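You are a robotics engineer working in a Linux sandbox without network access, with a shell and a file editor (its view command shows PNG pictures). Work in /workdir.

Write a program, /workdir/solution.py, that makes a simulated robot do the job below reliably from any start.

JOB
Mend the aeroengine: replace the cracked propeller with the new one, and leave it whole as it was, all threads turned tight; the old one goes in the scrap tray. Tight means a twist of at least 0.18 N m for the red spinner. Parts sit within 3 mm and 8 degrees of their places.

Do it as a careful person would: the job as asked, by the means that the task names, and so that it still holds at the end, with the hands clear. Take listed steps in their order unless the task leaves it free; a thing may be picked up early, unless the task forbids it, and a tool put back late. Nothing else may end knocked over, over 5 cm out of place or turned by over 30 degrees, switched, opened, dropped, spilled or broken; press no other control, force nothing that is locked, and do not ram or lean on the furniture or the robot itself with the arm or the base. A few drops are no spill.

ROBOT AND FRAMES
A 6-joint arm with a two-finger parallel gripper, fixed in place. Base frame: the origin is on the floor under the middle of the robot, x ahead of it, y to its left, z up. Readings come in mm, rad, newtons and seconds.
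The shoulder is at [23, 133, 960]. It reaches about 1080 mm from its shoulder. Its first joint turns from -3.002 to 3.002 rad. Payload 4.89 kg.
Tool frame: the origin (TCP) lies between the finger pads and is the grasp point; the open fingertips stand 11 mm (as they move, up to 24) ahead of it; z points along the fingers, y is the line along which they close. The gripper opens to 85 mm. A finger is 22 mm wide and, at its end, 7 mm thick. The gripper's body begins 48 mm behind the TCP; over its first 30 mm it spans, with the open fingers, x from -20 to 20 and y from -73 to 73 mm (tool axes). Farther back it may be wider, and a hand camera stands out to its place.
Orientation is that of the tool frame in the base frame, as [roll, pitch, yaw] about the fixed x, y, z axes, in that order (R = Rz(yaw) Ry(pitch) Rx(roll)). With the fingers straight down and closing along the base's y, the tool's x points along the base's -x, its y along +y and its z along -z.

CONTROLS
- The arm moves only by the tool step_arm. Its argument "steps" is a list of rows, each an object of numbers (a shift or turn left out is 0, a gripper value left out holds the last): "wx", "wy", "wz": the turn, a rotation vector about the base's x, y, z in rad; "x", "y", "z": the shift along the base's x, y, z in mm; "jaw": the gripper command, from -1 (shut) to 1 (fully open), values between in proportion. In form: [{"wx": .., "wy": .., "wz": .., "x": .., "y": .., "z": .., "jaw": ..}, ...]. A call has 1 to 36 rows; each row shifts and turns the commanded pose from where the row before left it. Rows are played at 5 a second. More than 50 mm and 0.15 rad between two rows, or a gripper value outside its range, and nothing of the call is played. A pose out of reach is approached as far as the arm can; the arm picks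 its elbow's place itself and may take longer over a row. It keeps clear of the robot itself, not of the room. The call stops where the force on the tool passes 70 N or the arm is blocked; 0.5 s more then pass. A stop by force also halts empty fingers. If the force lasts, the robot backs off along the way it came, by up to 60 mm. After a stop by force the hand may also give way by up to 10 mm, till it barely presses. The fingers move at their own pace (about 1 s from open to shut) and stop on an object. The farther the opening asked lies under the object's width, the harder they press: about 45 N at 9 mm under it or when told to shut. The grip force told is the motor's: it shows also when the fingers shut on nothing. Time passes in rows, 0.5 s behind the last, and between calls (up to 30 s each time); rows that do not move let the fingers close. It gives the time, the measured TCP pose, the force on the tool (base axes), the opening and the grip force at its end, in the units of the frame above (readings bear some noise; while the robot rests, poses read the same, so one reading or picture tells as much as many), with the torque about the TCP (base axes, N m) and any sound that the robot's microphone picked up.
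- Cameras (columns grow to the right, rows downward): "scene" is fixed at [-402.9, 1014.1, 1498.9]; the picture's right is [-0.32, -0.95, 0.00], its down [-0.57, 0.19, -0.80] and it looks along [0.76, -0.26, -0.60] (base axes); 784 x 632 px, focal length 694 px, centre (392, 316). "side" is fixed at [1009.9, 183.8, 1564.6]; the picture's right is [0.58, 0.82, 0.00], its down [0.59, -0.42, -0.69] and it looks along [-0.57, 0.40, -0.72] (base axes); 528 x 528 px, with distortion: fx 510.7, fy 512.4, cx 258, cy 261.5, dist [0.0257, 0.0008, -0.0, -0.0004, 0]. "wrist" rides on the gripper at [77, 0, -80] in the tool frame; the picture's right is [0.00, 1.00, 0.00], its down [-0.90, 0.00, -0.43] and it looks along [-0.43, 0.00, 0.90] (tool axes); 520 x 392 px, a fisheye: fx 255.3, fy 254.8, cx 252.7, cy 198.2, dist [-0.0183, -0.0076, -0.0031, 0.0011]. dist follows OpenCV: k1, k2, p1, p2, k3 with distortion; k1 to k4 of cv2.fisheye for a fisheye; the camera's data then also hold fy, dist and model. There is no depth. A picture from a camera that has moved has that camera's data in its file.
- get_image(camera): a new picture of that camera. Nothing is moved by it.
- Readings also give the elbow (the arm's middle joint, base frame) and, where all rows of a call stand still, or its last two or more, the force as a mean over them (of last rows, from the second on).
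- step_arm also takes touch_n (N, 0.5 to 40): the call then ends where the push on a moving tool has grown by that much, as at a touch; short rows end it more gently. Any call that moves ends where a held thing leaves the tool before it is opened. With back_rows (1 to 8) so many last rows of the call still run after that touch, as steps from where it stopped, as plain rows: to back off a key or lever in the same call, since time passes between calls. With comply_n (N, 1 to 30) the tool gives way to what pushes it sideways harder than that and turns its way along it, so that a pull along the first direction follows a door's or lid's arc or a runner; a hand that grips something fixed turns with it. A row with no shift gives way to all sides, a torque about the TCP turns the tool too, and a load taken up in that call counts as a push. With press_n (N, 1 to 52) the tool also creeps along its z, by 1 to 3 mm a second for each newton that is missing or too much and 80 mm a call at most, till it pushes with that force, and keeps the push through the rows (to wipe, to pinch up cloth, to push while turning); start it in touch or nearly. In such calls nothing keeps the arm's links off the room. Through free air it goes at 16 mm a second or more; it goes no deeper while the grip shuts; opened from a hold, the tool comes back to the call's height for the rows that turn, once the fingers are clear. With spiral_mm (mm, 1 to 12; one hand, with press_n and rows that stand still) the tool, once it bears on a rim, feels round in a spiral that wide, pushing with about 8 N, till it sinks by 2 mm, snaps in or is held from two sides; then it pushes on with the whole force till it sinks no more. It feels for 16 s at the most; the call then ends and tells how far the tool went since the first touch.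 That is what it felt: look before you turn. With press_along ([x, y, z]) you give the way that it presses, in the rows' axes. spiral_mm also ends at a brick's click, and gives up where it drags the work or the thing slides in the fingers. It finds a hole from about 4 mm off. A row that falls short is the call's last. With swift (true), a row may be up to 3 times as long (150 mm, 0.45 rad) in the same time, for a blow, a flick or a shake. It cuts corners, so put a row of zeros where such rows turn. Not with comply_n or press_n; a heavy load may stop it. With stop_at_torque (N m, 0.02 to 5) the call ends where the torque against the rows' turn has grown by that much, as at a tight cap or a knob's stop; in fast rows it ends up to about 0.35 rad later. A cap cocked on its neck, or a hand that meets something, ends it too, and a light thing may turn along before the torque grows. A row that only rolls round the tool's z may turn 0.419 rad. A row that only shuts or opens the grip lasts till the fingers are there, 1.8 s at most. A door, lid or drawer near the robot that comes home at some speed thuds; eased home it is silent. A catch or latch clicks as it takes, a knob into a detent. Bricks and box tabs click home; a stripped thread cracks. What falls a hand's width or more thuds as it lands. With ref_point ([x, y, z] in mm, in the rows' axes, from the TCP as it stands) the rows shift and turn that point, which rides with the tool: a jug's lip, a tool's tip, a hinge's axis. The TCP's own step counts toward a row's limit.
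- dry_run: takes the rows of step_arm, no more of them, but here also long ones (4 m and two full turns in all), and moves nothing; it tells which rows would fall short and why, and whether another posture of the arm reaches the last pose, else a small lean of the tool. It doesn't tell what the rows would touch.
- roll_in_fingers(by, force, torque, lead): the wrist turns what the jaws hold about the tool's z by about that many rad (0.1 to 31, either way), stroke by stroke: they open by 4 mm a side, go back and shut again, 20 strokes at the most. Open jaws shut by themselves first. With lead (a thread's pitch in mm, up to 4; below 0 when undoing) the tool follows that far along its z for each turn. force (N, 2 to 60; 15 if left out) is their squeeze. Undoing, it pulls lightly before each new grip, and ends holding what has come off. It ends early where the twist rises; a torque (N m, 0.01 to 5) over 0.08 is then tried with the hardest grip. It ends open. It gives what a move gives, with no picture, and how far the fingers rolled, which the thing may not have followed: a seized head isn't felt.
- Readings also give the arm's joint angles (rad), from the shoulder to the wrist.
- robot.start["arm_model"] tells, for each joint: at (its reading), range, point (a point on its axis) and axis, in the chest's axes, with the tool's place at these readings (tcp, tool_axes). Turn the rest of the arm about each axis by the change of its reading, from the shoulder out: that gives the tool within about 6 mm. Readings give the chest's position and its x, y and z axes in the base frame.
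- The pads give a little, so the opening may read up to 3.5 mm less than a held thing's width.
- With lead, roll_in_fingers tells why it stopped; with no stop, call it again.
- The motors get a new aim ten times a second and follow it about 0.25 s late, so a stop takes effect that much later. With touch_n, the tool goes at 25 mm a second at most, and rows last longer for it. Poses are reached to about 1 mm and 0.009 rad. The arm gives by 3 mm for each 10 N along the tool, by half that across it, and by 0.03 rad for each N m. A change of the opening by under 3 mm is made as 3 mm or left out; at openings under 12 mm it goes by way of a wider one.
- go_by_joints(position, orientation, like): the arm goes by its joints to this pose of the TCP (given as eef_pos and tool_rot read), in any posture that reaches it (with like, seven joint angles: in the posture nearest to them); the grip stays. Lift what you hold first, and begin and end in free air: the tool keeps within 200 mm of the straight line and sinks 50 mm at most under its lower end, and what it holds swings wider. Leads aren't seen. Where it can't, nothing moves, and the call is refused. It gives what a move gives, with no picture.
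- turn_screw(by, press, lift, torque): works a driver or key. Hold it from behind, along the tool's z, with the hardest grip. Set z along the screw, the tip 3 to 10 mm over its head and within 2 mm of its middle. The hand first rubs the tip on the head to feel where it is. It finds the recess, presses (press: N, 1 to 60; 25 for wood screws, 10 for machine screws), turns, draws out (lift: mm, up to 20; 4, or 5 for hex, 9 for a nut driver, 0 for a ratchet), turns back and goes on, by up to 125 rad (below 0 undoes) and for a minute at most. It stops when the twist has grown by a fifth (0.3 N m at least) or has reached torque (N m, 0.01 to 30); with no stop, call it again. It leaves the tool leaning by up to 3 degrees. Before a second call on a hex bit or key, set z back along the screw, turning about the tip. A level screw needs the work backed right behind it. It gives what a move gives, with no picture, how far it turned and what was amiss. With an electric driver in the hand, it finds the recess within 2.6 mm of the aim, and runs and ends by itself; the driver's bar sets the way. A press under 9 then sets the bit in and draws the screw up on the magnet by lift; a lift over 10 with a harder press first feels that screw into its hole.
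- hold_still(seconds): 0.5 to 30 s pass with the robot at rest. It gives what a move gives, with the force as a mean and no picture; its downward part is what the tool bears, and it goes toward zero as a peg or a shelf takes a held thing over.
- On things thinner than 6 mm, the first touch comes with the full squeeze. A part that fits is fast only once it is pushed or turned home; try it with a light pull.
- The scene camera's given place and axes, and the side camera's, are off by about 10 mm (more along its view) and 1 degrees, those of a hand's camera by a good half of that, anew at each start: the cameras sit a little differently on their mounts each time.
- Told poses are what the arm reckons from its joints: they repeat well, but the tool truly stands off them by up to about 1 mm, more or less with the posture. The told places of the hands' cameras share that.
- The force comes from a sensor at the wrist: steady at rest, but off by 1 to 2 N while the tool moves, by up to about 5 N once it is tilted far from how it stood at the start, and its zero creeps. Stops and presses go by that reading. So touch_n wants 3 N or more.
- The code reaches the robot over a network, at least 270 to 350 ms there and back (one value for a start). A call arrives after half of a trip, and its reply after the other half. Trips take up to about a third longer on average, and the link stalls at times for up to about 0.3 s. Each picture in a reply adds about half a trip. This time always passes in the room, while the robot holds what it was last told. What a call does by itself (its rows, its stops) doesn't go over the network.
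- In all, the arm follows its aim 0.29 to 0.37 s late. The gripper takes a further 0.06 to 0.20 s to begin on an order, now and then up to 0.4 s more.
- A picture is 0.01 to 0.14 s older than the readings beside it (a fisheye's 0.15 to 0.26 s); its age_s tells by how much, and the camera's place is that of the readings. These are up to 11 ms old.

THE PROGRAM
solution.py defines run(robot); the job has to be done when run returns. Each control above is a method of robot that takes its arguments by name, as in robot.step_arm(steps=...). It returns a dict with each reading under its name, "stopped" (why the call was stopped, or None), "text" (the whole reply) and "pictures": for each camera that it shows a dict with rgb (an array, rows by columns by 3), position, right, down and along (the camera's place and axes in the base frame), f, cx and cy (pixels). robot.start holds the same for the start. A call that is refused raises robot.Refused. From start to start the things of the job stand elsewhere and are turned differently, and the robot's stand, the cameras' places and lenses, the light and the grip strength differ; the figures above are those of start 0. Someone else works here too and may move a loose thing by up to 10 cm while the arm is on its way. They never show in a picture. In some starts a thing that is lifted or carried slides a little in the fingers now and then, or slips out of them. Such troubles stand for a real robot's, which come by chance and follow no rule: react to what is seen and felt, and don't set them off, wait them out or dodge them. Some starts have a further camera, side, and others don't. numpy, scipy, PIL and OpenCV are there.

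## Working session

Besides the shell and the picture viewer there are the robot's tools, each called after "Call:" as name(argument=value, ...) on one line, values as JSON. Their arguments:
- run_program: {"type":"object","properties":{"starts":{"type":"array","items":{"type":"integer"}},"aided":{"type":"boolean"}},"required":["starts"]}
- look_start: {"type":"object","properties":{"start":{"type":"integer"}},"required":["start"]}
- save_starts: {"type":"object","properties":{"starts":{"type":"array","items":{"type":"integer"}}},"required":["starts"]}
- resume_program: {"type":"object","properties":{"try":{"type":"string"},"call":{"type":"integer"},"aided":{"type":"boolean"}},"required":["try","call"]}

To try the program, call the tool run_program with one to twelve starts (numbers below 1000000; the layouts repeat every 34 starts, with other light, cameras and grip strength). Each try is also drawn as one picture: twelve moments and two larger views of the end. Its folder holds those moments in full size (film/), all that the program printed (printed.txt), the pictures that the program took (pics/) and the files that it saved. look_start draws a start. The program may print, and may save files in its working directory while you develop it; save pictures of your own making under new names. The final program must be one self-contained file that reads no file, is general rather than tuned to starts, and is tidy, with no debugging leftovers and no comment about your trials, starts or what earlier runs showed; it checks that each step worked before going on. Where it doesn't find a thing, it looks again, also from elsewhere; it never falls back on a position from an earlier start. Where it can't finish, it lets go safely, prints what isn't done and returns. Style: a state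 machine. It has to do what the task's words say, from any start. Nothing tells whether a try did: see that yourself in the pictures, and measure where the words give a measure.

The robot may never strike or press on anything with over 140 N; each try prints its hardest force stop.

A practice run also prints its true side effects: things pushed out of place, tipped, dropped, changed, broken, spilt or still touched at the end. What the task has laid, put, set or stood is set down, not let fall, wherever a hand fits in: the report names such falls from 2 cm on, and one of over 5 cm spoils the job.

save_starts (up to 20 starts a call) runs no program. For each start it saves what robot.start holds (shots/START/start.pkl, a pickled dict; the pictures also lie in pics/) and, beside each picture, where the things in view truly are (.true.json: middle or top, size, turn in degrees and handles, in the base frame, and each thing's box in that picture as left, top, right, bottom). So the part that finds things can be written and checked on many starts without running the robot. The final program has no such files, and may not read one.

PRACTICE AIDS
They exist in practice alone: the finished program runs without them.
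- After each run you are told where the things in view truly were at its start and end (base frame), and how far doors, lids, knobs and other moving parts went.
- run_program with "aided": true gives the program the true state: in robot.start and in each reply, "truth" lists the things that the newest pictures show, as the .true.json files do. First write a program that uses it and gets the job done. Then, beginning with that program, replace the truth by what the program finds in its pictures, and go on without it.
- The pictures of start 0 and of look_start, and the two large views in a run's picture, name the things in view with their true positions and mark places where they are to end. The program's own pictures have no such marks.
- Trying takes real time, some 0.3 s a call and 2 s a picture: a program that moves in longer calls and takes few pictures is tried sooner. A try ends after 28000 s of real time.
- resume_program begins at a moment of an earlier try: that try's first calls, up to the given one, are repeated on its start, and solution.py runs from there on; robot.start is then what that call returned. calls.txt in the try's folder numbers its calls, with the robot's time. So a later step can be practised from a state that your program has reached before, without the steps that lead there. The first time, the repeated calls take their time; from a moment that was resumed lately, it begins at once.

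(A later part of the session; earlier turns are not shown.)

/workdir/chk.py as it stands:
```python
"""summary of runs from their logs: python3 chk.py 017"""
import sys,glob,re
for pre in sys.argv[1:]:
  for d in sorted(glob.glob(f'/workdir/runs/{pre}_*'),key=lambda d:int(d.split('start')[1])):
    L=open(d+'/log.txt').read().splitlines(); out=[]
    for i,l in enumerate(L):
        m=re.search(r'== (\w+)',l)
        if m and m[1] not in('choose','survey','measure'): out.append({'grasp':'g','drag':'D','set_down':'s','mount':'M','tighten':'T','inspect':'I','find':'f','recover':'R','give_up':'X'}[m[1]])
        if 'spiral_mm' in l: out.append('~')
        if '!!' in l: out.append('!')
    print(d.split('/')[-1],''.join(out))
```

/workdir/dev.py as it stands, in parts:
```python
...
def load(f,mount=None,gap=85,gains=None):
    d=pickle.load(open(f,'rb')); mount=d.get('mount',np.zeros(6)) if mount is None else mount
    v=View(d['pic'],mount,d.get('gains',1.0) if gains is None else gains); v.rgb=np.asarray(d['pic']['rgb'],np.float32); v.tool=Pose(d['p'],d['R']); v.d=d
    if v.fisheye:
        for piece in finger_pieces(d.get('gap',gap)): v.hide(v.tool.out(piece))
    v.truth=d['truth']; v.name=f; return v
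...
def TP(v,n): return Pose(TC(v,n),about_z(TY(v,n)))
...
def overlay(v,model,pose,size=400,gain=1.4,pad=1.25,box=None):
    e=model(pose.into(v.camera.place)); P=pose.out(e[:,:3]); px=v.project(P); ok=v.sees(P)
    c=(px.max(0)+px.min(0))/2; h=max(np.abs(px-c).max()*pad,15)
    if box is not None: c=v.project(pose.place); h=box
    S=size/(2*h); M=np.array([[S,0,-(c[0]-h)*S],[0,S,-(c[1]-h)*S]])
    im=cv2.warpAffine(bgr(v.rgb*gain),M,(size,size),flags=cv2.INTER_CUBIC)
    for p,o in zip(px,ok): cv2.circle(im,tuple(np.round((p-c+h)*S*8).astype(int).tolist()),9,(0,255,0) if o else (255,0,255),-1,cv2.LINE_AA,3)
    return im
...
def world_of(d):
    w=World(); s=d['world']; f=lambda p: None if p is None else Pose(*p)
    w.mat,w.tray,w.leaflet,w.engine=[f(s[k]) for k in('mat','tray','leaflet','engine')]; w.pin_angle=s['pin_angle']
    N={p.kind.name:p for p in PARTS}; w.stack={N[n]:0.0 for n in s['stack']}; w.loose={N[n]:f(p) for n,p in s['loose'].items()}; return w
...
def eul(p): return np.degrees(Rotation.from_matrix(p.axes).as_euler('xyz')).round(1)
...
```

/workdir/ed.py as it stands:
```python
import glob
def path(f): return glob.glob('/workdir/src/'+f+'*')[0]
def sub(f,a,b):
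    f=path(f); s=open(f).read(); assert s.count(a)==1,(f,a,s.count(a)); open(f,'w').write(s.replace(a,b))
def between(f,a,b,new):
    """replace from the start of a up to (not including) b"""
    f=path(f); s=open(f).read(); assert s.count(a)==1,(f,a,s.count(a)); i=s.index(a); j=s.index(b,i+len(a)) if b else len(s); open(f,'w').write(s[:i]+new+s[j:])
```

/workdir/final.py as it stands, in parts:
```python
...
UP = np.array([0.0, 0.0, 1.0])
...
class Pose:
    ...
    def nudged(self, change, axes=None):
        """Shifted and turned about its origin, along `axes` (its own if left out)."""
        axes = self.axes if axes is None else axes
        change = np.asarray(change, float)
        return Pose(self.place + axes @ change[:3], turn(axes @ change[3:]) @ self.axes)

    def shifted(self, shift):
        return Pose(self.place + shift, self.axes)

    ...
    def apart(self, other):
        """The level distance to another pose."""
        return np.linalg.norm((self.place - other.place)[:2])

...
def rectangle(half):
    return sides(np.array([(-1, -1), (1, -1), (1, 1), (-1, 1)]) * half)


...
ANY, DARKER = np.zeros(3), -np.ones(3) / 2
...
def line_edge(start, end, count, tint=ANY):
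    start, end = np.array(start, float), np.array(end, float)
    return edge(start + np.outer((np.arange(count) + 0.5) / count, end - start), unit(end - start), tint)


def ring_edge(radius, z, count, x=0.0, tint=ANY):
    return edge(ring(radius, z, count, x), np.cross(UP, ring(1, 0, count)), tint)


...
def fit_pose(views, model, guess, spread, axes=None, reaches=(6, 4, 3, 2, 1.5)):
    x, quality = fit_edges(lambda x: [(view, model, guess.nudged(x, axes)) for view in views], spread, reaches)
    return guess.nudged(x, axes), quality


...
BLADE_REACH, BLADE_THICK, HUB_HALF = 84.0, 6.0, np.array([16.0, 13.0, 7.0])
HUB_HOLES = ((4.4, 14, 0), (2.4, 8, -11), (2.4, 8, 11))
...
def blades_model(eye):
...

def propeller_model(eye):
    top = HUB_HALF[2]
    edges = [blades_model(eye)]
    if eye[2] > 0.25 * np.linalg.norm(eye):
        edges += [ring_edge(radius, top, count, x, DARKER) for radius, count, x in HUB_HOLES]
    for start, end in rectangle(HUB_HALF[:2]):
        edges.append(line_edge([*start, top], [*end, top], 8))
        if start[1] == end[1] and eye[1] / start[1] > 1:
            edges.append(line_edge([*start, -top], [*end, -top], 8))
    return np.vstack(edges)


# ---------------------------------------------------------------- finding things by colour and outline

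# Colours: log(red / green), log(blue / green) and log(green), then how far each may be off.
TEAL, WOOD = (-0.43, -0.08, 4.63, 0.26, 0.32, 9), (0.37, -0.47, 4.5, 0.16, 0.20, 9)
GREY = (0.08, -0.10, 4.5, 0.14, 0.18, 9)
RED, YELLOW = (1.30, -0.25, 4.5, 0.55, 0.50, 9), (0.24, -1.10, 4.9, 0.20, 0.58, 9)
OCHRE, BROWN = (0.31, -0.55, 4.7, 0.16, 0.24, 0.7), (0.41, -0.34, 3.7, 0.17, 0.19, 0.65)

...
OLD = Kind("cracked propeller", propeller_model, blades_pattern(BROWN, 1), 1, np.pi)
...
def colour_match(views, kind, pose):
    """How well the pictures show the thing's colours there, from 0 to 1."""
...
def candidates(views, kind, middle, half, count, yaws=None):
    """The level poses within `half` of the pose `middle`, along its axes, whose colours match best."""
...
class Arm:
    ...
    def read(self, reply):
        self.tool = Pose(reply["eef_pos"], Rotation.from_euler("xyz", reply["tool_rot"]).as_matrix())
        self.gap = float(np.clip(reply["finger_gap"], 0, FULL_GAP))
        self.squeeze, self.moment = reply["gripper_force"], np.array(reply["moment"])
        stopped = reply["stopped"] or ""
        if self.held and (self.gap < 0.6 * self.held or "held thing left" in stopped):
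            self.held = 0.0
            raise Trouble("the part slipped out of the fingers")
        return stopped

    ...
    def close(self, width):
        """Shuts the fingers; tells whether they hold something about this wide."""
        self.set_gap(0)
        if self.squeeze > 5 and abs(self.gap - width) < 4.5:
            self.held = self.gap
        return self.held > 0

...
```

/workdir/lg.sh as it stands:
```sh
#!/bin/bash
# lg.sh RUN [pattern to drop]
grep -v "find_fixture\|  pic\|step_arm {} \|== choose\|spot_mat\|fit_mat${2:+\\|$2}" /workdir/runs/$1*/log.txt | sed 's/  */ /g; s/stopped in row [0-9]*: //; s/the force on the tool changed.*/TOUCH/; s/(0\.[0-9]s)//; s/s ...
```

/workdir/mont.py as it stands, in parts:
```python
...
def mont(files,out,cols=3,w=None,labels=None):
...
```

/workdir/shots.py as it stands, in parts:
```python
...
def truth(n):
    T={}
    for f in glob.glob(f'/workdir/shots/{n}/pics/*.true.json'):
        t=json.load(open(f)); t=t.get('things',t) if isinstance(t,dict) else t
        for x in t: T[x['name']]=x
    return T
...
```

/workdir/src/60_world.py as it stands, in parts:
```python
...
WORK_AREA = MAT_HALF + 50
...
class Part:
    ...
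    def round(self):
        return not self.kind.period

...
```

```bash
cd /workdir && python3 chk.py 032; ./lg.sh 032_start107 | awk '/== grasp/{c++} c>=3' | head -100
```

```text
032_start92 fgsgsgsgM~gMgMTI
032_start97 fgsgsgsgsgM~gM~gMTI
032_start104 fgsgsgsgsgMgM~~gMTI
032_start105 fgsgsgsgM~gM~gMTI
032_start106 fg!RfgsgsgsgsgMgMgMTI
032_start107 fgsgsg!Rfgsg!Rfg!Rfg!Rf!Rf!Rfg!Rfg!Rfg!Rfg!Rfg!Rfg!Rfg!Rfg!Rfg!X
032_start108 fgsgsg!RfgsgMgMgMTI
032_start109 fg!RgsgsgsgsgM~~gM~gMTI
032_start110 fgsgsgsgsg!RgMgM~gMTI
032_start111 fgsgsgsgMgM~gMTI
032_start112 fgsgsgsgM~gM~gMTI
032_start113 fgsgsgsgM~gMgMTI
 270 #74 == grasp
 270 #74 grasp cracked propeller -> S(P[601.5 542.3 902.9][180. 0. -92.1] o44) 
 280 #80 find_loose new propeller -> P[473.5 632.2 796.3][0. 0. 45.8] q0.88 
 280 #80 find_loose spinner -> P[691. 405.8 807. ][0. 0. -123.2] q1.00 
 280 #80 find_loose hub plate -> P[745.1 478.4 793.8][0. 0. 87.7] q1.00 
 280 #80 grasp cracked propeller -> S(P[601.5 542.5 902.9][180. 0. -92.1] o44) 
 288 #84 {'touch_n': 6} [601. 541.8 903.8] gap 43.9 0.1  
 295 #87 {'touch_n': 7} [600.8 541.7 958.5] gap 0.0 13.9  the held thing left the tool; the commanded pose is
 295 #87 !! grasp the part slipped out of the fingers
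 295 #87 == recover
 304 #91 {'touch_n': 7} [600.6 541.5 1013.6] gap 44.3 0.0  
 306 #93 TRUTH cracked propeller [486. 547. 798.] -88.0 175
 306 #93 find_loose new propeller -> P[474. 632.2 796.3][0. 0. 45.8] q0.89 
 306 #93 find_loose spinner -> P[691.3 405.3 807. ][0. 0. -123.2] q0.97 
 306 #93 find_loose hub plate -> P[745.3 478.1 793.8][0. 0. 87.7] q1.00 
 306 #93 == find
 312 #97 find_loose new propeller -> P[474. 632. 796.3][0. 0. 45.8] q0.89 
 312 #97 find_loose spinner -> P[691.6 405. 807. ][0. 0. -123.2] q1.00 
 312 #97 find_loose hub plate -> P[745.5 477.8 793.8][0. 0. 87.7] q1.00 
 312 #97 find_loose cracked propeller [325. 160.] -> P[485.9 547. 796.3][0. 0. 93.1] q0.77 q0.29 q0.27 q0.26 q0.79 q0.81 q0.78 q0.78 
 312 #97 == grasp
 312 #97 grasp new propeller -> S(P[507.4 666.4 813.5][-180. 0. -134.2] o42) 
 312 #97 grasp new propeller -> S(P[507.4 666.4 813.5][-180. 0. -134.2] o42) 
 320 #101 find_loose new propeller -> P[474.5 631.6 796.3][0. 0. 45.6] q0.81 q0.83 q0.83 q0.83 q0.83 q0.38 q0.21 
 320 #101 find_loose cracked propeller -> P[487.1 545.4 796.3][0. 0. 91.2] q0.73 q0.79 q0.77 q0.79 q0.77 q0.38 q0.34 
 320 #101 grasp new propeller -> S(P[508.1 665.9 813.5][-180. 0. -134.4] o42) 
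 328 #105 {'touch_n': 6} [508.3 665.8 813.3] gap 41.8 0.1  
 335 #108 {'touch_n': 7} [508.3 665.7 868.4] gap 5.8 29.9  
 335 #109 TRUTH new propeller [474. 632. 860.] 45.0 69
 335 #109 TRUTH cracked propeller [492. 546. 796.] -95.0 180
 335 #109 find_in_hand P[508.6 665.3 868.1][-179.8 0.1 -134.5] new propeller P[48.1 0. 17. ][-112.5 0.3 179.7] -> P[47.5 1. 10.1][-112.3 -2.6 -179.4] q0.26 q0.37 q0.47 q0.22 q0.27 q0.36 q0.22 q0.32 
 335 #109 == set_down
 335 #109 parking new propeller P[47.5 1. 10.1][-112.3 -2.6 -179.4] -> S(P[584.8 401.5 812.4][-128.4 0.3 -44.3] o44) (2.7s)
 347 #113 TRUTH new propeller [593. 341. 841.] 132.0 18
 347 #113 find_in_hand P[555.6 370.7 847.3][-128.6 0.4 -44.3] new propeller P[47.5 1. 10.1][-112.3 -2.6 -179.4] -> P[47. 0.9 9.2][-111.8 -0.9 -179.2] q0.27 q0.40 q0.75 q0.29 q0.29 q0.56 q0.32 q0.36 
 347 #113 find_loose spinner -> P[692.2 407. 807. ][0. 0. -123.2] q1.00 
 347 #113 find_loose hub plate -> P[746.2 479.6 793.8][0. 0. 87.7] q0.94 
 347 #113 find_loose cracked propeller -> None q0.15 q0.18 q0.13 q0.21 q0.12 q0.14 q0.14 q0.49 
 347 #113 parking new propeller P[47. 0.9 9.2][-111.8 -0.9 -179.2] -> S(P[585.6 401.6 812.4][-128.4 -0.4 -44.2] o44) (2.7s)
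 359 #117 {'touch_n': 5} [586.1 400.1 827. ] gap 5.8 29.8  
 362 #118 {'touch_n': 4.0} [586.1 400.1 811.2] gap 5.8 29.1  TOUCH
 370 #122 {'touch_n': 7} [555.8 370.8 859.9] gap 43.9 0.0  
 370 #123 TRUTH new propeller [625. 373. 796.] 134.0 0
 370 #123 find_loose spinner -> P[692.1 406.6 807. ][0. 0. -123.2] q1.00 
 370 #123 find_loose hub plate -> P[745.7 479.1 793.8][0. 0. 87.7] q0.98 
 370 #123 find_loose cracked propeller -> None q0.85 q0.89 q0.87 q0.50 q0.39 q0.52 q0.41 
 370 #123 find_loose new propeller -> P[625.2 372.5 796.3][0. 0. 134.] q0.82 q0.86 q0.86 q0.86 q0.31 q0.49 q0.35 
 370 #123 == grasp
 370 #123 grasp cracked propeller -> S(P[485.9 600.5 815.8][180. -20. -88.8] o42) 
 370 #123 grasp cracked propeller -> S(P[485.9 600.5 815.8][180. -20. -88.8] o42) 
 380 #127 find_loose cracked propeller -> P[492.7 546.1 796.3][0. 0. 85.2] q0.33 q0.52 q0.43 q0.28 q0.41 q0.26 q0.32 q0.81 
 380 #127 grasp cracked propeller -> S(P[488.1 491.2 815.8][-180. 20. -94.8] o42) 
 388 #131 find_loose cracked propeller -> P[493.1 547.2 796.3][0. 0. 85.1] q0.93 
 388 #131 grasp cracked propeller -> S(P[488.4 492.3 815.8][-180. 20. -94.9] o42) 
 397 #135 {'touch_n': 6} [489.2 492.7 816.5] gap 43.9 0.1  
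 402 #138 {'touch_n': 7} [486.6 491.5 827.5] gap 4.3 28.6  TOUCH
 402 #138 !! grasp the part slipped out of the fingers
 402 #138 == recover
 411 #142 {'touch_n': 7} [485.4 473.5 877.8] gap 43.9 0.1  
 414 #144 TRUTH cracked propeller [484. 547. 802.] -92.0 90
 414 #144 find_loose spinner -> P[691.6 405.6 807. ][0. 0. -123.2] q1.00 
 414 #144 find_loose hub plate -> P[745.7 478.2 793.8][0. 0. 87.7] q1.00 
 414 #144 find_loose new propeller -> P[625.2 372.8 796.3][0. 0. 134.3] q0.94 
 414 #144 == find
 419 #148 find_loose spinner -> P[691.2 405.3 807. ][0. 0. -123.2] q1.00 
 419 #148 find_loose hub plate -> P[745.1 478. 793.8][0. 0. 87.7] q1.00 
 419 #148 find_loose new propeller -> P[624.5 372.8 796.3][0. 0. 134.2] q0.96 
 419 #148 find_loose cracked propeller [325. 160.] -> None q0.31 q0.23 q0.41 q0.26 q0.32 q0.35 q0.34 q0.34 
 419 #148 find_on_shaft cracked propeller -> None q0.28 q0.27 q0.24 q0.25 q0.31 q0.28 q0.31 q0.26 
 423 #150 find_loose spinner -> P[691.1 405.9 807. ][0. 0. -123.2] q0.82 
 423 #150 find_loose hub plate -> P[745.3 478.7 793.8][0. 0. 87.7] q1.00 
 423 #150 find_loose new propeller -> P[624.9 372.9 796.3][0. 0. 134.2] q0.86 
 423 #150 find_loose cracked propeller [325. 160.] -> P[481. 551.3 797.5][92.4 -2.1 86.7] q0.37 q0.30 q0.41 q0.39 q0.40 q0.40 q0.40 q0.28 
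 423 #150 == grasp
 423 #150 grasp cracked propeller -> S(P[483. 612.5 815. ][180. -40. -93.3] o30) 
 423 #150 grasp cracked propeller -> S(P[483. 612.5 815. ][180. -40. -93.3] o30) 
 435 #156 find_loose cracked propeller -> None q0.26 q0.68 q0.29 q0.28 q0.31 q0.26 q0.30 q0.70 
 435 #156 !! grasp the cracked propeller is gone from its place
 435 #156 == recover
 443 #160 {'touch_n': 7} [483.7 631. 836.5] gap 44.3 0.1  
 450 #164 find_loose spinner -> P[691.5 405.4 807. ][0. 0. -123.2] q1.00 
 450 #164 find_loose hub plate -> P[745.4 477.8 793.8][0. 0. 87.7] q1.00 
 450 #164 find_loose new propeller -> P[624.9 372.6 796.3][0. 0. 134.2] q0.96 
 450 #164 == find
 455 #168 find_loose spinner -> P[691.8 405.3 807. ][0. 0. -123.2] q0.95 
 455 #168 find_loose hub plate -> P[745.5 478. 793.8][0. 0. 87.7] q1.00 
 455 #168 find_loose new propeller -> P[625. 372.6 796.3][0. 0. 134.3] q0.95 
 455 #168 find_loose cracked propeller [325. 160.] -> None q0.29 q0.37 q0.26 q0.23 q0.36 q0.29 q0.34 q0.37 
 455 #168 find_on_shaft cracked propeller -> None q0.27 q0.25 q0.22 q0.27 q0.31 q0.29 q0.32 q0.27 
 459 #170 find_loose spinner -> P[691.3 405.9 807. ][0. 0. -123.2] q1.00 
 459 #170 find_loose hub plate -> P[745.3 478.6 793.8][0. 0. 87.7] q1.00 
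 459 #170 find_loose new propeller -> P[624.7 373. 796.3][0. 0. 134.2] q0.92 
 459 #170 find_loose cracked propeller [325. 160.] -> P[480.6 552.1 797. ][92.7 -2. 86.8] q0.37 q0.28 q0.46 q0.41 q0.50 q0.31 q0.46 q0.29 
 459 #170 == grasp
 459 #170 grasp cracked propeller -> S(P[482.5 613.8 815. ][-180. -40. -93.2] o30) 
 459 #170 grasp cracked propeller -> S(P[482.5 613.8 815. ][-180. -40. -93.2] o30) 
 472 #176 find_loose cracked propeller -> None q0.28 q0.46 q0.31 q0.31 q0.28 q0.23 q0.21 q0.22 
 472 #176 !! grasp the cracked propeller is gone from its place
 472 #176 == recover
 479 #180 {'touch_n': 7} [484. 630.5 835. ] gap 43.9 0.1  
```

View /workdir/runs/032_start107/film.png

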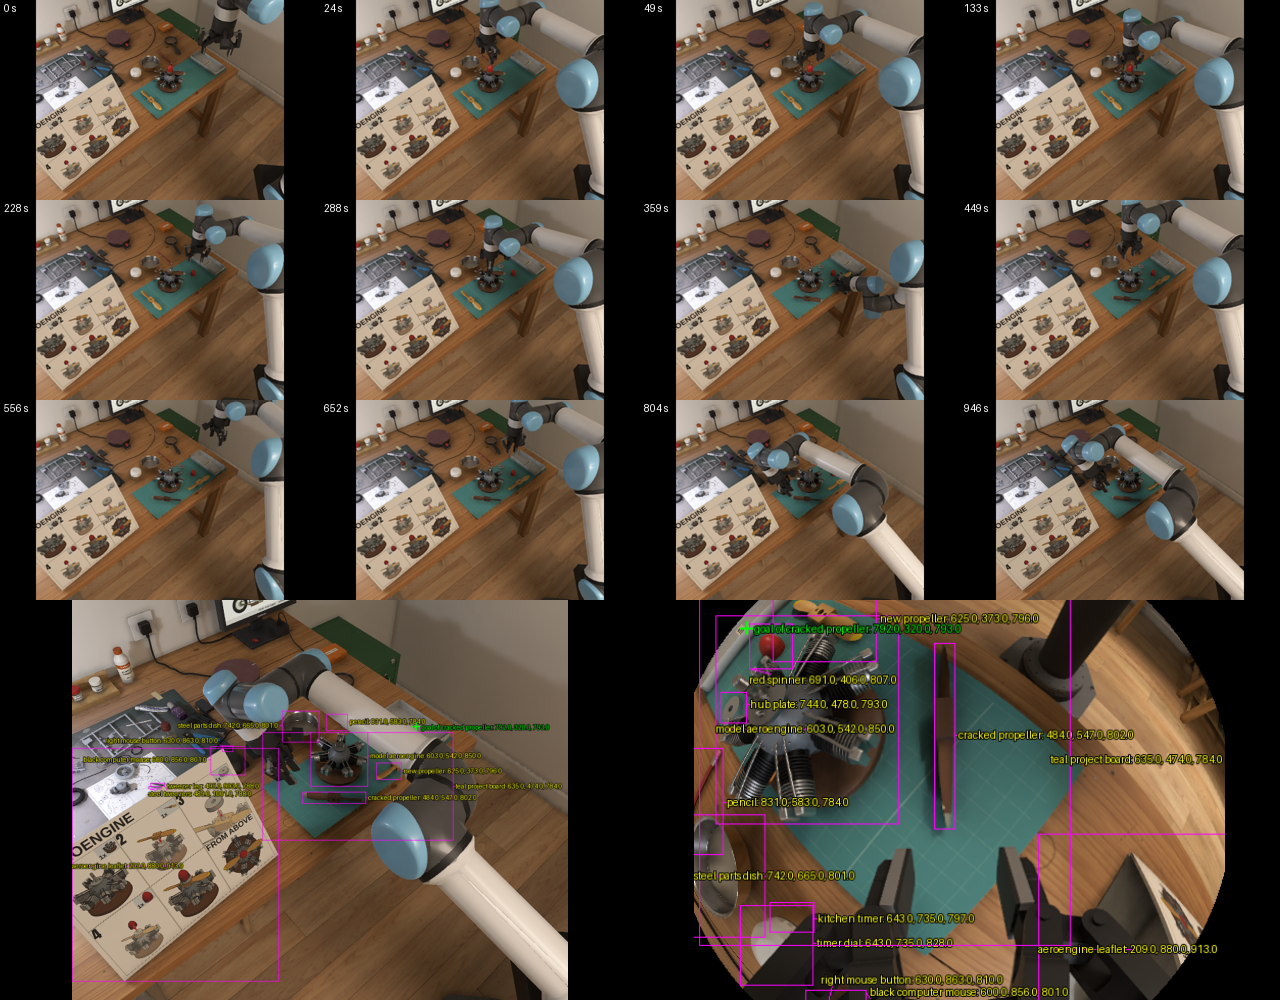

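```bash
cd /workdir && sed -n '/ #13[3-9] /p' runs/032_start107/log.txt | cut -c1-220; grep -n "pic" runs/032_start107/log.txt | sed -n '14,34p' | cut -c1-120; cat mont.py
```

```text
  397 #135      step_arm {'touch_n': 6} [489.2 492.7 816.5] gap 43.9 0.1 F [1.4, -0.8, -0.3] Mz 0.08  
  400 #136      step_arm {} [487.5 492.5 825.1] gap 7.9 31.4 F [-5.7, -2.2, 20.3] Mz 0.12  
  402 #138      step_arm {'touch_n': 7} [486.6 491.5 827.5] gap 4.3 28.6 F [1.8, -2.4, 3.0] Mz 0.05  stopped in row 3: the force on the tool changed by as much as was aske
  402 #138   !! grasp the part slipped out of the fingers
  402 #138 == recover
77:  249 #63     pic 13 P[601.  541.9 971.2][-179.9    0.1 -146.2]
82:  253 #65     pic 14 P[744.6 478.8 868.7][ 179.7   -0.1 -146.2]
91:  270 #74     pic 15 P[744.4 478.  869.9][-179.9   -0.3 -146.2]
98:  280 #80     pic 16 P[602.3 541.9 957.8][179.9  -0.  -92.1]
112:  306 #93     pic 17 P[618.  554.  994.3][-179.8    0.2 -145. ]
120:  312 #97     pic 18 P[594.6 541.1 964.4][ 179.9   -0.2 -145. ]
131:  320 #101     pic 19 P[507.7 666.3 867.9][-179.8    0.1 -134. ]
141:  335 #109     pic 20 P[508.6 665.3 868.1][-179.8    0.1 -134.5]
146:  347 #113     pic 21 P[555.6 370.7 847.3][-128.6    0.4  -44.3]
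158:  370 #123     pic 22 P[556.9 370.7 860.1][-128.6   -0.2  -44.3]
168:  380 #127     pic 23 P[486.7 618.9 867.9][179.8 -20.  -88.6]
172:  388 #131     pic 24 P[487.4 472.2 867.7][179.8  20.  -94.6]
184:  414 #144     pic 25 P[619.  553.3 994.1][ 180.     0.2 -144.8]
192:  419 #148     pic 26 P[593.6 541.1 963.7][ 179.9    0.2 -144.8]
199:  423 #150     pic 27 P[703.6 434.  964.7][-179.7   -0.5 -155.9]
211:  435 #156     pic 28 P[484.5 629.2 835.8][179.5 -39.9 -93.1]
218:  450 #164     pic 29 P[618.7 553.1 994.3][-179.8   -0.2 -145.1]
226:  455 #168     pic 30 P[593.8 541.5 964. ][ 179.8    0.1 -144.6]
233:  459 #170     pic 31 P[703.8 433.2 964.3][ 180.     0.1 -156. ]
245:  472 #176     pic 32 P[484.8 628.9 834.6][-179.8  -40.3  -93.2]
252:  486 #184     pic 33 P[619.2 553.  993.6][-179.7    0.2 -145.1]
import sys, cv2, numpy as np
def mont(files,out,cols=3,w=None,labels=None):
    ims=[cv2.imread(f) if isinstance(f,str) else f for f in files]
    if w is None: w=ims[0].shape[1]
    h=int(ims[0].shape[0]*w/ims[0].shape[1])
    ims=[cv2.resize(i,(w,h),interpolation=cv2.INTER_AREA if w<i.shape[1] else cv2.INTER_CUBIC) for i in ims]
    for k,i in enumerate(ims):
        l=labels[k] if labels else (files[k][-28:] if isinstance(files[k],str) else str(k))
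        cv2.putText(i,l,(3,14),0,0.45,(0,255,255),1)
    while len(ims)%cols: ims.append(np.zeros_like(ims[0]))
    cv2.imwrite(out,np.vstack([np.hstack(ims[i:i+cols]) for i in range(0,len(ims),cols)]))
if __name__=='__main__':
    mont(sys.argv[4:],sys.argv[1],int(sys.argv[2]),int(sys.argv[3]))
```

```bash
cd /workdir && grep -h "slipped\|missed" runs/0[12]*/log.txt runs/03*/log.txt | wc -l; for d in runs/0[123]*; do grep -A8 "!! .*slipped" $d/log.txt 2>/dev/null | grep -m3 "TRUTH" | sed "s|^|$d|" ; done | cut -c1-140
```

```text
37
runs/020_start50  333 #114       TRUTH new propeller [421. 803. 796.] 117.0 180
runs/020_start54  419 #154       TRUTH hub plate [539. 672. 793.] -60.0 0
runs/025_start76   82 #41       TRUTH new propeller [316. 818. 796.] -168.0 0
runs/032_start107  306 #93       TRUTH cracked propeller [486. 547. 798.] -88.0 175
runs/032_start107  414 #144       TRUTH cracked propeller [484. 547. 802.] -92.0 90
```

```bash
cd /workdir && cat > t48.py <<'EOF'
from dev import *
ims=[];lab=[]
for n in (16,19,23,24,25,26,27,28):
    v=load(f'runs/032_start107/{n:03d}.pkl'); t=v.truth['cracked propeller']; p=TP(v,'cracked propeller')
    if t.get('tilt')==90: p=p.nudged([0,0,0,np.pi/2,0,0])
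    ims.append(overlay(v,(lambda e: propeller_model(e)[::40]) if n<25 else propeller_model,p,400,1.8,box=70)); lab.append(f"{n} {t.get('tilt')}")
mont(ims,'v/a.png',4,400,lab)
print(v.truth['cracked propeller'])
EOF
python3 t48.py; ./lg.sh 020_start50 | grep -A14 '!!' | head -50
```

```text
{'name': 'cracked propeller', 'centre': [484.0, 547.0, 802.0], 'size': [168.0, 26.0, 14.0], 'yaw': -92.0, 'tilt': 90, 'foot_top_z': [789.0, 815.0]}
 324 #108 !! grasp the part slipped out of the fingers
 324 #108 == recover
 330 #112 {'touch_n': 7} [478.5 809.1 860.7] gap 44.1 0.0  
 333 #114 TRUTH new propeller [421. 803. 796.] 117.0 180
 333 #114 find_loose spinner -> P[724.6 582.6 806.8][0. 0. 102.6] q1.00 
 333 #114 find_loose hub plate -> P[677.1 515.4 793.6][0. 0. -75.4] q1.00 
 333 #114 find_loose cracked propeller -> P[783.9 469.4 800.1][0. 0. -132.8] q0.91 
 333 #114 == find
 338 #118 find_loose spinner -> P[724.8 582.6 806.8][0. 0. 102.6] q1.00 
 338 #118 find_loose hub plate -> P[677.1 515.6 793.6][0. 0. -75.4] q1.00 
 338 #118 find_loose new propeller [325. 160.] -> P[421. 803.5 796.1][0. 0. 117.5] q0.96 
 338 #118 == grasp
 338 #118 grasp new propeller -> S(P[421. 803.5 814.7][180. 0. -62.5] o44) 
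 345 #122 find_loose new propeller -> P[421. 802.8 796.1][0. 0. 117.4] q0.89 
 345 #122 grasp new propeller -> S(P[421. 802.8 814.7][180. 0. -62.6] o44) 
```

View /workdir/v/a.png

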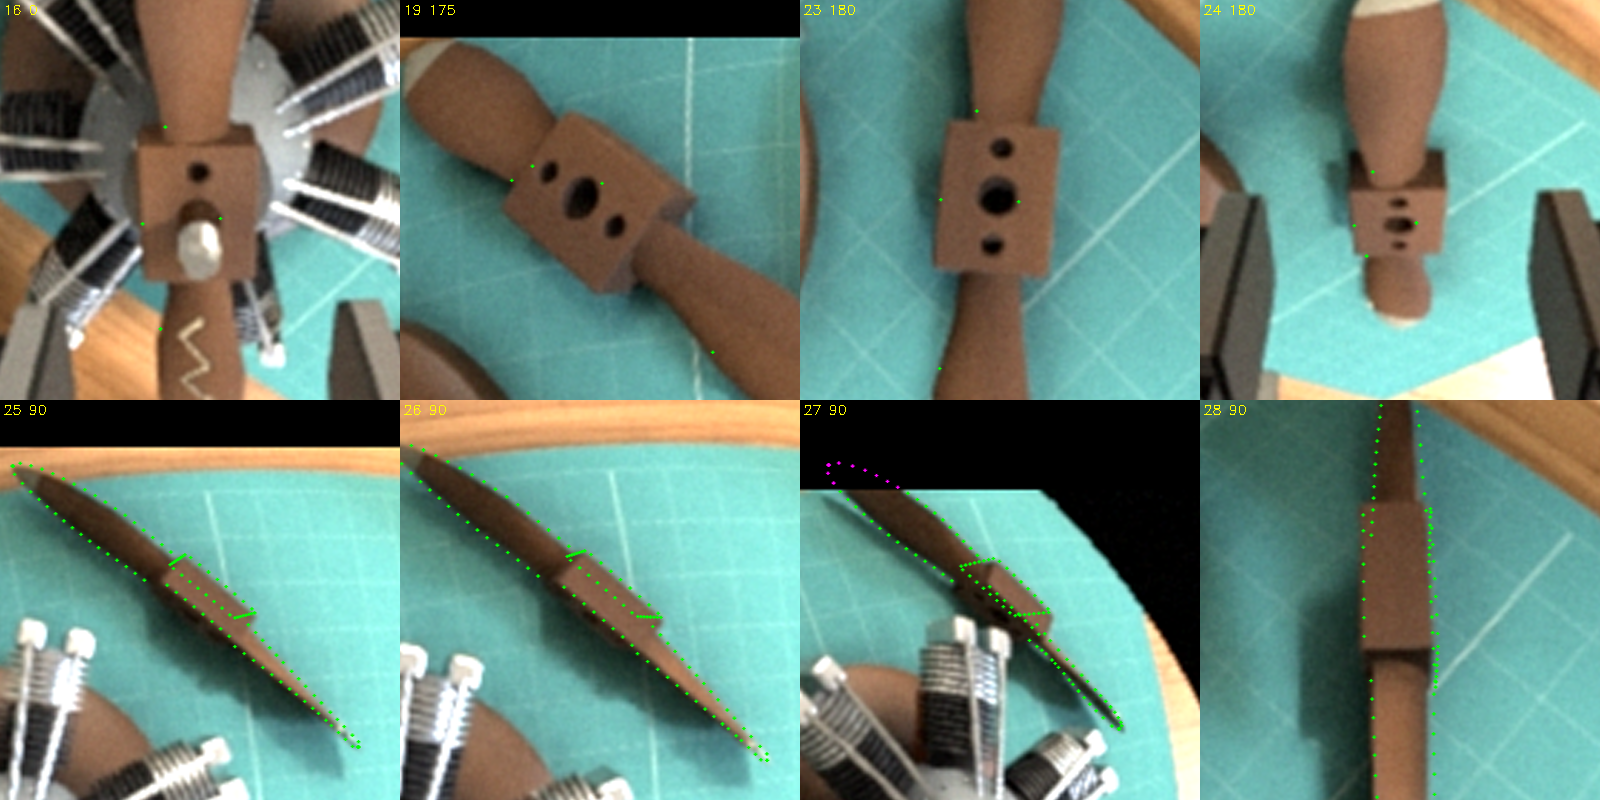

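```bash
cd /workdir && grep -c "slipped" runs/0[123]*/log.txt | grep -v ":0"; for r in 032_start108 032_start109 032_start110 032_start106; do echo; echo $r; ./lg.sh $r 'find_loose' | grep -B7 -A7 '!!' | head -30; done
```

```text
runs/020_start43/log.txt:1
runs/020_start50/log.txt:1
runs/020_start54/log.txt:1
runs/023_start62/log.txt:2
runs/025_start76/log.txt:1
runs/029_start89/log.txt:1
runs/030_start90/log.txt:1
runs/032_start107/log.txt:2
runs/032_start108/log.txt:1

032_start108
 254 #66 {'touch_n': 7} [696.4 630.6 869.2] gap 52.5 0.1  
 254 #67 TRUTH hub plate [695. 630. 793.] -87.0 0
 254 #67 == grasp
 254 #67 grasp cracked propeller -> S(P[555.8 694.1 902.8][180. 0. -87.5] o44) 
 263 #73 grasp cracked propeller -> S(P[556.9 693.2 902.8][180. 0. -87.8] o44) 
 271 #77 {'touch_n': 6} [556.4 692.9 903. ] gap 44.5 0.1  
 276 #80 {'touch_n': 7} [556.7 692.6 931.2] gap 7.7 30.3  the held thing left the tool; the commanded pose is 
 276 #80 !! grasp the part slipped out of the fingers
 276 #80 == recover
 284 #84 {'touch_n': 7} [556.6 692.8 986.6] gap 44.0 0.0  
 286 #86 == find
 291 #90 find_on_shaft cracked propeller -> 1.05 q0.80 q0.79 q0.80 q0.27 q0.25 q0.27 q0.27 q0.29 
 291 #90 == grasp
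 291 #90 grasp cracked propeller -> S(P[556.7 693. 903.9][180. 0. -87.7] o44) 
 298 #94 grasp cracked propeller -> S(P[556.9 693.1 903.9][180. 0. -87.7] o44) 

032_start109
 44 #20 == find
 49 #24 grasp new propeller -> S(P[337.9 756. 817.1][-180. 20. -135.] o44) 
 49 #24 == grasp
 49 #24 grasp new propeller -> S(P[337.9 756. 817.1][-180. 20. -135.] o44) 
 49 #24 grasp new propeller -> S(P[337.9 756. 817.1][-180. 20. -135.] o44) 
 62 #30 grasp new propeller -> S(P[338.2 755.5 817.1][-180. 20. -135.1] o44) 
 71 #34 {'touch_n': 6} [337. 754.2 820.2] gap 44.0 0.1  TOUCH
 71 #34 !! grasp the fingers met something beside the new propeller
 71 #34 == recover
 79 #38 {'touch_n': 7} [323.7 740.7 872.2] gap 44.0 0.1  
 86 #42 TRUTH new propeller [358. 716. 796.] 35.0 0
 86 #42 grasp new propeller -> S(P[340.5 707.7 818.6][-170.9 39.6 -139.2] o38) 
 86 #42 == grasp
 86 #42 grasp new propeller -> S(P[340.5 707.7 818.6][-170.9 39.6 -139.2] o38) 
 86 #42 grasp new propeller -> S(P[340.5 707.7 818.6][-170.9 39.6 -139.2] o38) 

032_start110
 353 #116 {'touch_n': 7} [672. 503.2 874.2] gap 45.6 0.1  
 353 #117 TRUTH cracked propeller [672. 503. 800.] 45.0 0
 353 #117 == grasp
 353 #117 grasp new propeller -> S(P[362.1 811.1 815. ][180. 0. -151.8] o44) 
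 353 #117 grasp new propeller -> S(P[362.1 811.1 815. ][180. 0. -151.8] o44) 
 361 #121 grasp new propeller -> S(P[362.5 810.8 815. ][-180. 0. -151.8] o44) 
 369 #125 {'touch_n': 6} [362.5 810.9 824.6] gap 45.6 0.0  TOUCH
 369 #125 !! grasp the fingers met something beside the new propeller
 369 #125 == recover
 377 #129 {'touch_n': 7} [362. 810.2 879.9] gap 45.6 0.1  
 380 #131 TRUTH new propeller [380. 788. 796.] -150.0 0
 380 #131 == grasp
 380 #131 grasp new propeller -> S(P[379.7 787.7 815. ][-180. 0. -149.6] o36) 
 380 #131 grasp new propeller -> S(P[379.7 787.7 815. ][-180. 0. -149.6] o36) 
 386 #135 grasp new propeller -> S(P[380.4 787.2 815. ][-180. 0. -149.6] o36) 

032_start106
 43 #20 find_leaflet -> P[190.5 741.3 783. ][0. 0. -48.5] q0.79 q0.63 q0.87 
 43 #20 == find
 64 #30 grasp new propeller -> S(P[261. 705.9 814.8][180. 10. -137.1] o32) 
 64 #30 == grasp
 64 #30 grasp new propeller -> S(P[261. 705.9 814.8][180. 10. -137.1] o32) 
 64 #30 grasp new propeller -> S(P[261. 705.9 814.8][180. 10. -137.1] o32) 
 72 #34 TRUTH new propeller [288. 780. 787.] 38.0 0
 72 #34 !! grasp the new propeller is gone from its place
 72 #34 == recover
 82 #38 {'touch_n': 7} [247.7 692.9 923.4] gap 44.5 0.0  
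 85 #40 == find
 94 #46 grasp new propeller -> S(P[290.9 782. 809.5][172.9 -9.9 -140.1] o46) 
 94 #46 == grasp
 94 #46 grasp new propeller -> S(P[290.9 782. 809.5][172.9 -9.9 -140.1] o46) 
 94 #46 grasp new propeller -> S(P[290.9 782. 809.5][172.9 -9.9 -140.1] o46) 
```

```bash
cd /workdir && cat > /tmp/e.py <<'EOF'
import sys; sys.path.insert(0,'/workdir')
from ed import *
between('30','def propeller_model(eye):',None,'''def propeller_model(eye):
    if eye[2] < 0:  # it looks the same from below
        return propeller_model(eye * [1, -1, -1]) * [1, -1, -1, 1, -1, -1, 1, 1, 1]
    long, wide, top = HUB_HALF
    near = np.copysign(wide, eye[1])
    edges = [blades_model(eye)]
    if eye[2] > 0.25 * np.linalg.norm(eye):
        edges += [ring_edge(radius, top, count, x, DARKER) for radius, count, x in HUB_HOLES]
        edges += [line_edge([*start, top], [*end, top], 8) for start, end in rectangle(HUB_HALF[:2])]
    else:
        edges += [line_edge([-long, near, top], [long, near, top], 8)]
    if abs(eye[1]) > wide:
        edges += [line_edge([-long, near, -top], [long, near, -top], 8)]
    if abs(eye[1]) > eye[2]:
        edges += [line_edge([x, near, -top], [x, near, top], 4) for x in (-long, long)]
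    return np.vstack(edges)


''')
sub('50','self.gap < 0.6 * self.held','self.gap < 0.3 * self.held')
sub('50','''            self.held = self.gap
''','''            self.held = width
''')
EOF
python3 /tmp/e.py; cat > t49.py <<'EOF'
from dev import *
for n in (25,26,27,28,30,31,32):
    v=load(f'runs/032_start107/{n:03d}.pkl'); w=world_of(v.d); p=TP(v,'cracked propeller').nudged([0,0,0,np.pi/2,0,0])
    q,ql=fit_pose([v],propeller_model,p,[4,4,2,0.3,0.05,0.06])
    sp=candidates([v], OLD, w.mat.shifted(7*UP), WORK_AREA, 4)
    print(n,q.place-p.place,eul(q),round(ql,2),'colour',round(colour_match([v],OLD,q),2),round(colour_match([v],OLD,TP(v,'cracked propeller')),2),[(s.place[:2].round(),np.degrees(s.yaw).round()) for s in sp if s.apart(p)<30], [round(s.apart(p)) for s in sp])
EOF
python3 t49.py
```

```text
25 [-0.16 -0.21 -2.57] [ 88.7   0.5 -92.1] 0.88 colour 0.29 0.22 [(array([481., 530.]), np.float64(84.0)), (array([482., 551.]), np.float64(93.0))] [17, 37, 5, 56]
26 [-0.33 -0.27 -2.49] [ 89.3   0.5 -92. ] 0.89 colour 0.27 0.22 [(array([481., 530.]), np.float64(84.0)), (array([482., 551.]), np.float64(93.0)), (array([488., 571.]), np.float64(79.0))] [17, 47, 5, 24]
27 [0.13 1.52 0.51] [ 85.4   1.1 -92.6] 0.76 colour 0.43 0.4 [(array([481., 550.]), np.float64(87.0)), (array([480., 529.]), np.float64(87.0))] [4, 19, 41, 156]
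28 [ 0.95 -0.72 -3.15] [ 90.9  -0.3 -92. ] 0.83 colour 0.21 0.31 [(array([484., 533.]), np.float64(81.0)), (array([484., 561.]), np.float64(93.0))] [37, 14, 14, 64]
30 [-0.06 -0.15 -2.49] [ 89.3   0.3 -92. ] 0.91 colour 0.26 0.23 [(array([481., 530.]), np.float64(84.0)), (array([484., 550.]), np.float64(93.0))] [17, 3, 37, 57]
31 [0.09 1.31 0.51] [ 85.6   1.2 -92.7] 0.76 colour 0.45 0.4 [(array([481., 553.]), np.float64(87.0)), (array([480., 529.]), np.float64(87.0))] [6, 19, 41, 95]
32 [ 1.13 -0.68 -2.59] [ 91.   -0.8 -91.9] 0.8 colour 0.23 0.31 [(array([484., 533.]), np.float64(81.0)), (array([484., 561.]), np.float64(93.0))] [37, 14, 14, 64]
```

```bash
cd /workdir && cat x_resume.py x_a.py; ./lg.sh 032_start111 'find_loose' | grep -n "find_in_hand\|==" | cut -c1-110
```

```text
# ---- resume harness
def restore(robot, pkl):
    d = _pk.load(open('/workdir/runs/' + pkl + '.pkl', 'rb')); s0 = _pk.load(open('/workdir/shots/0/start.pkl', 'rb'))
    class R:
        start = s0; Refused = robot.Refused
        def __getattr__(s, n): return getattr(robot, n)
    job = Job(R()); a, w = job.arm, job.world
    a.camera_on_tool = Pose(d['p'], d['R']).inverse() @ View(d['pic']).told
    a.mount, a.gains = d['mount'], d['gains']; a.stay(1)
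    s = d['world']; f = lambda p: None if p is None else Pose(*p)
    w.mat, w.tray, w.leaflet, w.engine = [f(s[k]) for k in ('mat', 'tray', 'leaflet', 'engine')]; w.pin_angle = s['pin_angle']
    N = {p.kind.name: p for p in PARTS}; w.stack = {N[n]: 0.0 for n in s['stack']}; w.loose = {N[n]: f(p) for n, p in s['loose'].items()}
    job.measured = True
    return job
def drive(job, state, until=lambda job, state: False):
    troubles = 0
    while state and not until(job, state):
        try: state = state()
        except (Trouble, job.robot.Refused) as t:
            troubles += 1; print('Trouble', state.__name__, t); state = job.recover if troubles < 5 else None
def run(robot):
    try: main(_Spy(robot))
    except Exception: log(_tb.format_exc()); print(_tb.format_exc()[-600:])
def main(robot):
    job = restore(robot, '030_start97/010'); arm = job.arm; w = job.world; pl = job.plan; T = _S['truth']
    def tr():
        v = arm.look(); t = T['new propeller']; print(t['centre'], t['yaw'], t['tilt'], 'E', T['model aeroengine']['centre']); return v
    arm.set_gap(0)
    for trial, (off, slide) in enumerate(((-58, [-30, 0, 0]), (-58, [0, -25, 0]), (0, [-15, -15, 0]))):
        tr(); t = T['new propeller']; pose = Pose(t['centre'], about_z(np.radians(t['yaw'])))
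        if pose.axes[:, 0] @ w.mat.axes[:, 1] < 0: pose = pose.nudged([0, 0, 0, 0, 0, np.pi])
        solids = w.obstacles(but=NEW_PROPELLER); slide = w.mat.axes @ slide
        spot = pose.out([off, 0, 7])
        opts = [Pose(spot - (about_z(y) @ turn([0, p, 0]) @ DOWN) @ [0, 0, fingertip(0)], about_z(y) @ turn([0, p, 0]) @ DOWN) for p in (0, 0.15, -0.15, 0.3, -0.3) for y in np.radians(np.arange(0, 360, 15))]
        st = next((s for s in (pl.first_clear([Station(o, 0)], solids) for o in opts) if s and pl.first_clear([Station(s.tool.shifted(slide), 0)], solids)), None)
        print('station', st and _fmt(st))
        if not st: continue
        job.travel(arm.behind(st.tool, APPROACH)); arm.go(st.tool.shifted(8 * UP), 5, touch_n=5); print(arm.feel(20), arm.tool.out([0, 0, fingertip(0)])); tr()
        print(arm.move(arm.tool.shifted(slide), 5, press_n=5, press_along=[0, 0, -1])); tr()
        arm.go(arm.tool.shifted(15 * UP), 5); arm.draw_back(APPROACH); print('wanted', pose.place + slide)
    tr()
1: 0 #0 == survey
4: 15 #6 == measure
10: 45 #20 == find
11: 51 #24 == grasp
19: 207 #37 find_in_hand P[565.6 660. 994.6][-179.3 0.1 11.6] spinner P[-0.2 -0. 8.5][-180. 0.1 -36.2] -> P[-0
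20: 207 #37 == set_down
23: 211 #39 find_in_hand P[676.8 579. 871.8][-179.7 -0.4 11.7] spinner P[-0.4 -0.2 9.6][-179.8 -0.3 -36.2] -> 
29: 225 #45 == grasp
35: 249 #57 find_in_hand P[564.7 660.2 971.7][180. -0.3 -137.4] hub plate P[-0.1 0. 20.9][-179.8 -0.2 -36.2] -
36: 249 #57 == set_down
39: 256 #61 find_in_hand P[614.9 513.2 869.5][179.9 -0.5 -137.4] hub plate P[-0.7 -0.2 20.6][-179.7 -0.4 -36.2
45: 273 #69 == grasp
51: 298 #83 find_in_hand P[564.2 659.5 957.6][-179.8 0.1 -101.2] cracked propeller P[-0.1 0. 17.9][179.8 0.1 0
52: 298 #83 == set_down
55: 302 #85 find_in_hand P[753.6 483.5 872.9][-179.9 -0.7 -132.7] cracked propeller P[-0.5 -0.2 17.1][-180. -0
61: 320 #94 == grasp
68: 342 #105 find_in_hand P[406. 753.8 870.4][-179.8 0.1 -148.1] new propeller P[-0.1 -0. 19.1][179.9 0.1 -179
69: 342 #105 == mount
72: 349 #109 find_in_hand P[565.6 660.1 950.6][-179.9 -0.6 -101.7] new propeller P[-0.2 -0.2 18.5][-179.9 0.6 
76: 368 #116 == grasp
83: 393 #130 find_in_hand P[614.6 513.6 869.5][-179.9 -0.1 -137.4] hub plate P[-0.3 -0. 21. ][180. -0.1 -36.2]
84: 393 #130 == mount
87: 399 #134 find_in_hand P[564.1 660.1 950.8][180. -0.3 -140. ] hub plate P[-0.5 -0.2 20.5][-179.8 -0.3 -36.2
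92: 419 #142 == grasp
99: 439 #154 find_in_hand P[677.2 579.3 870.9][-179.8 0.1 -150.1] spinner P[0. -0. 8.4][179.9 0.1 162. ] -> P[
100: 439 #154 == mount
103: 446 #158 find_in_hand P[563.3 660.8 950.6][180. 0.1 -137.1] spinner P[-0. -0.2 7.7][180. 0.1 162. ] -> P[
106: 455 #162 == tighten
117: 691 #222 == inspect
```

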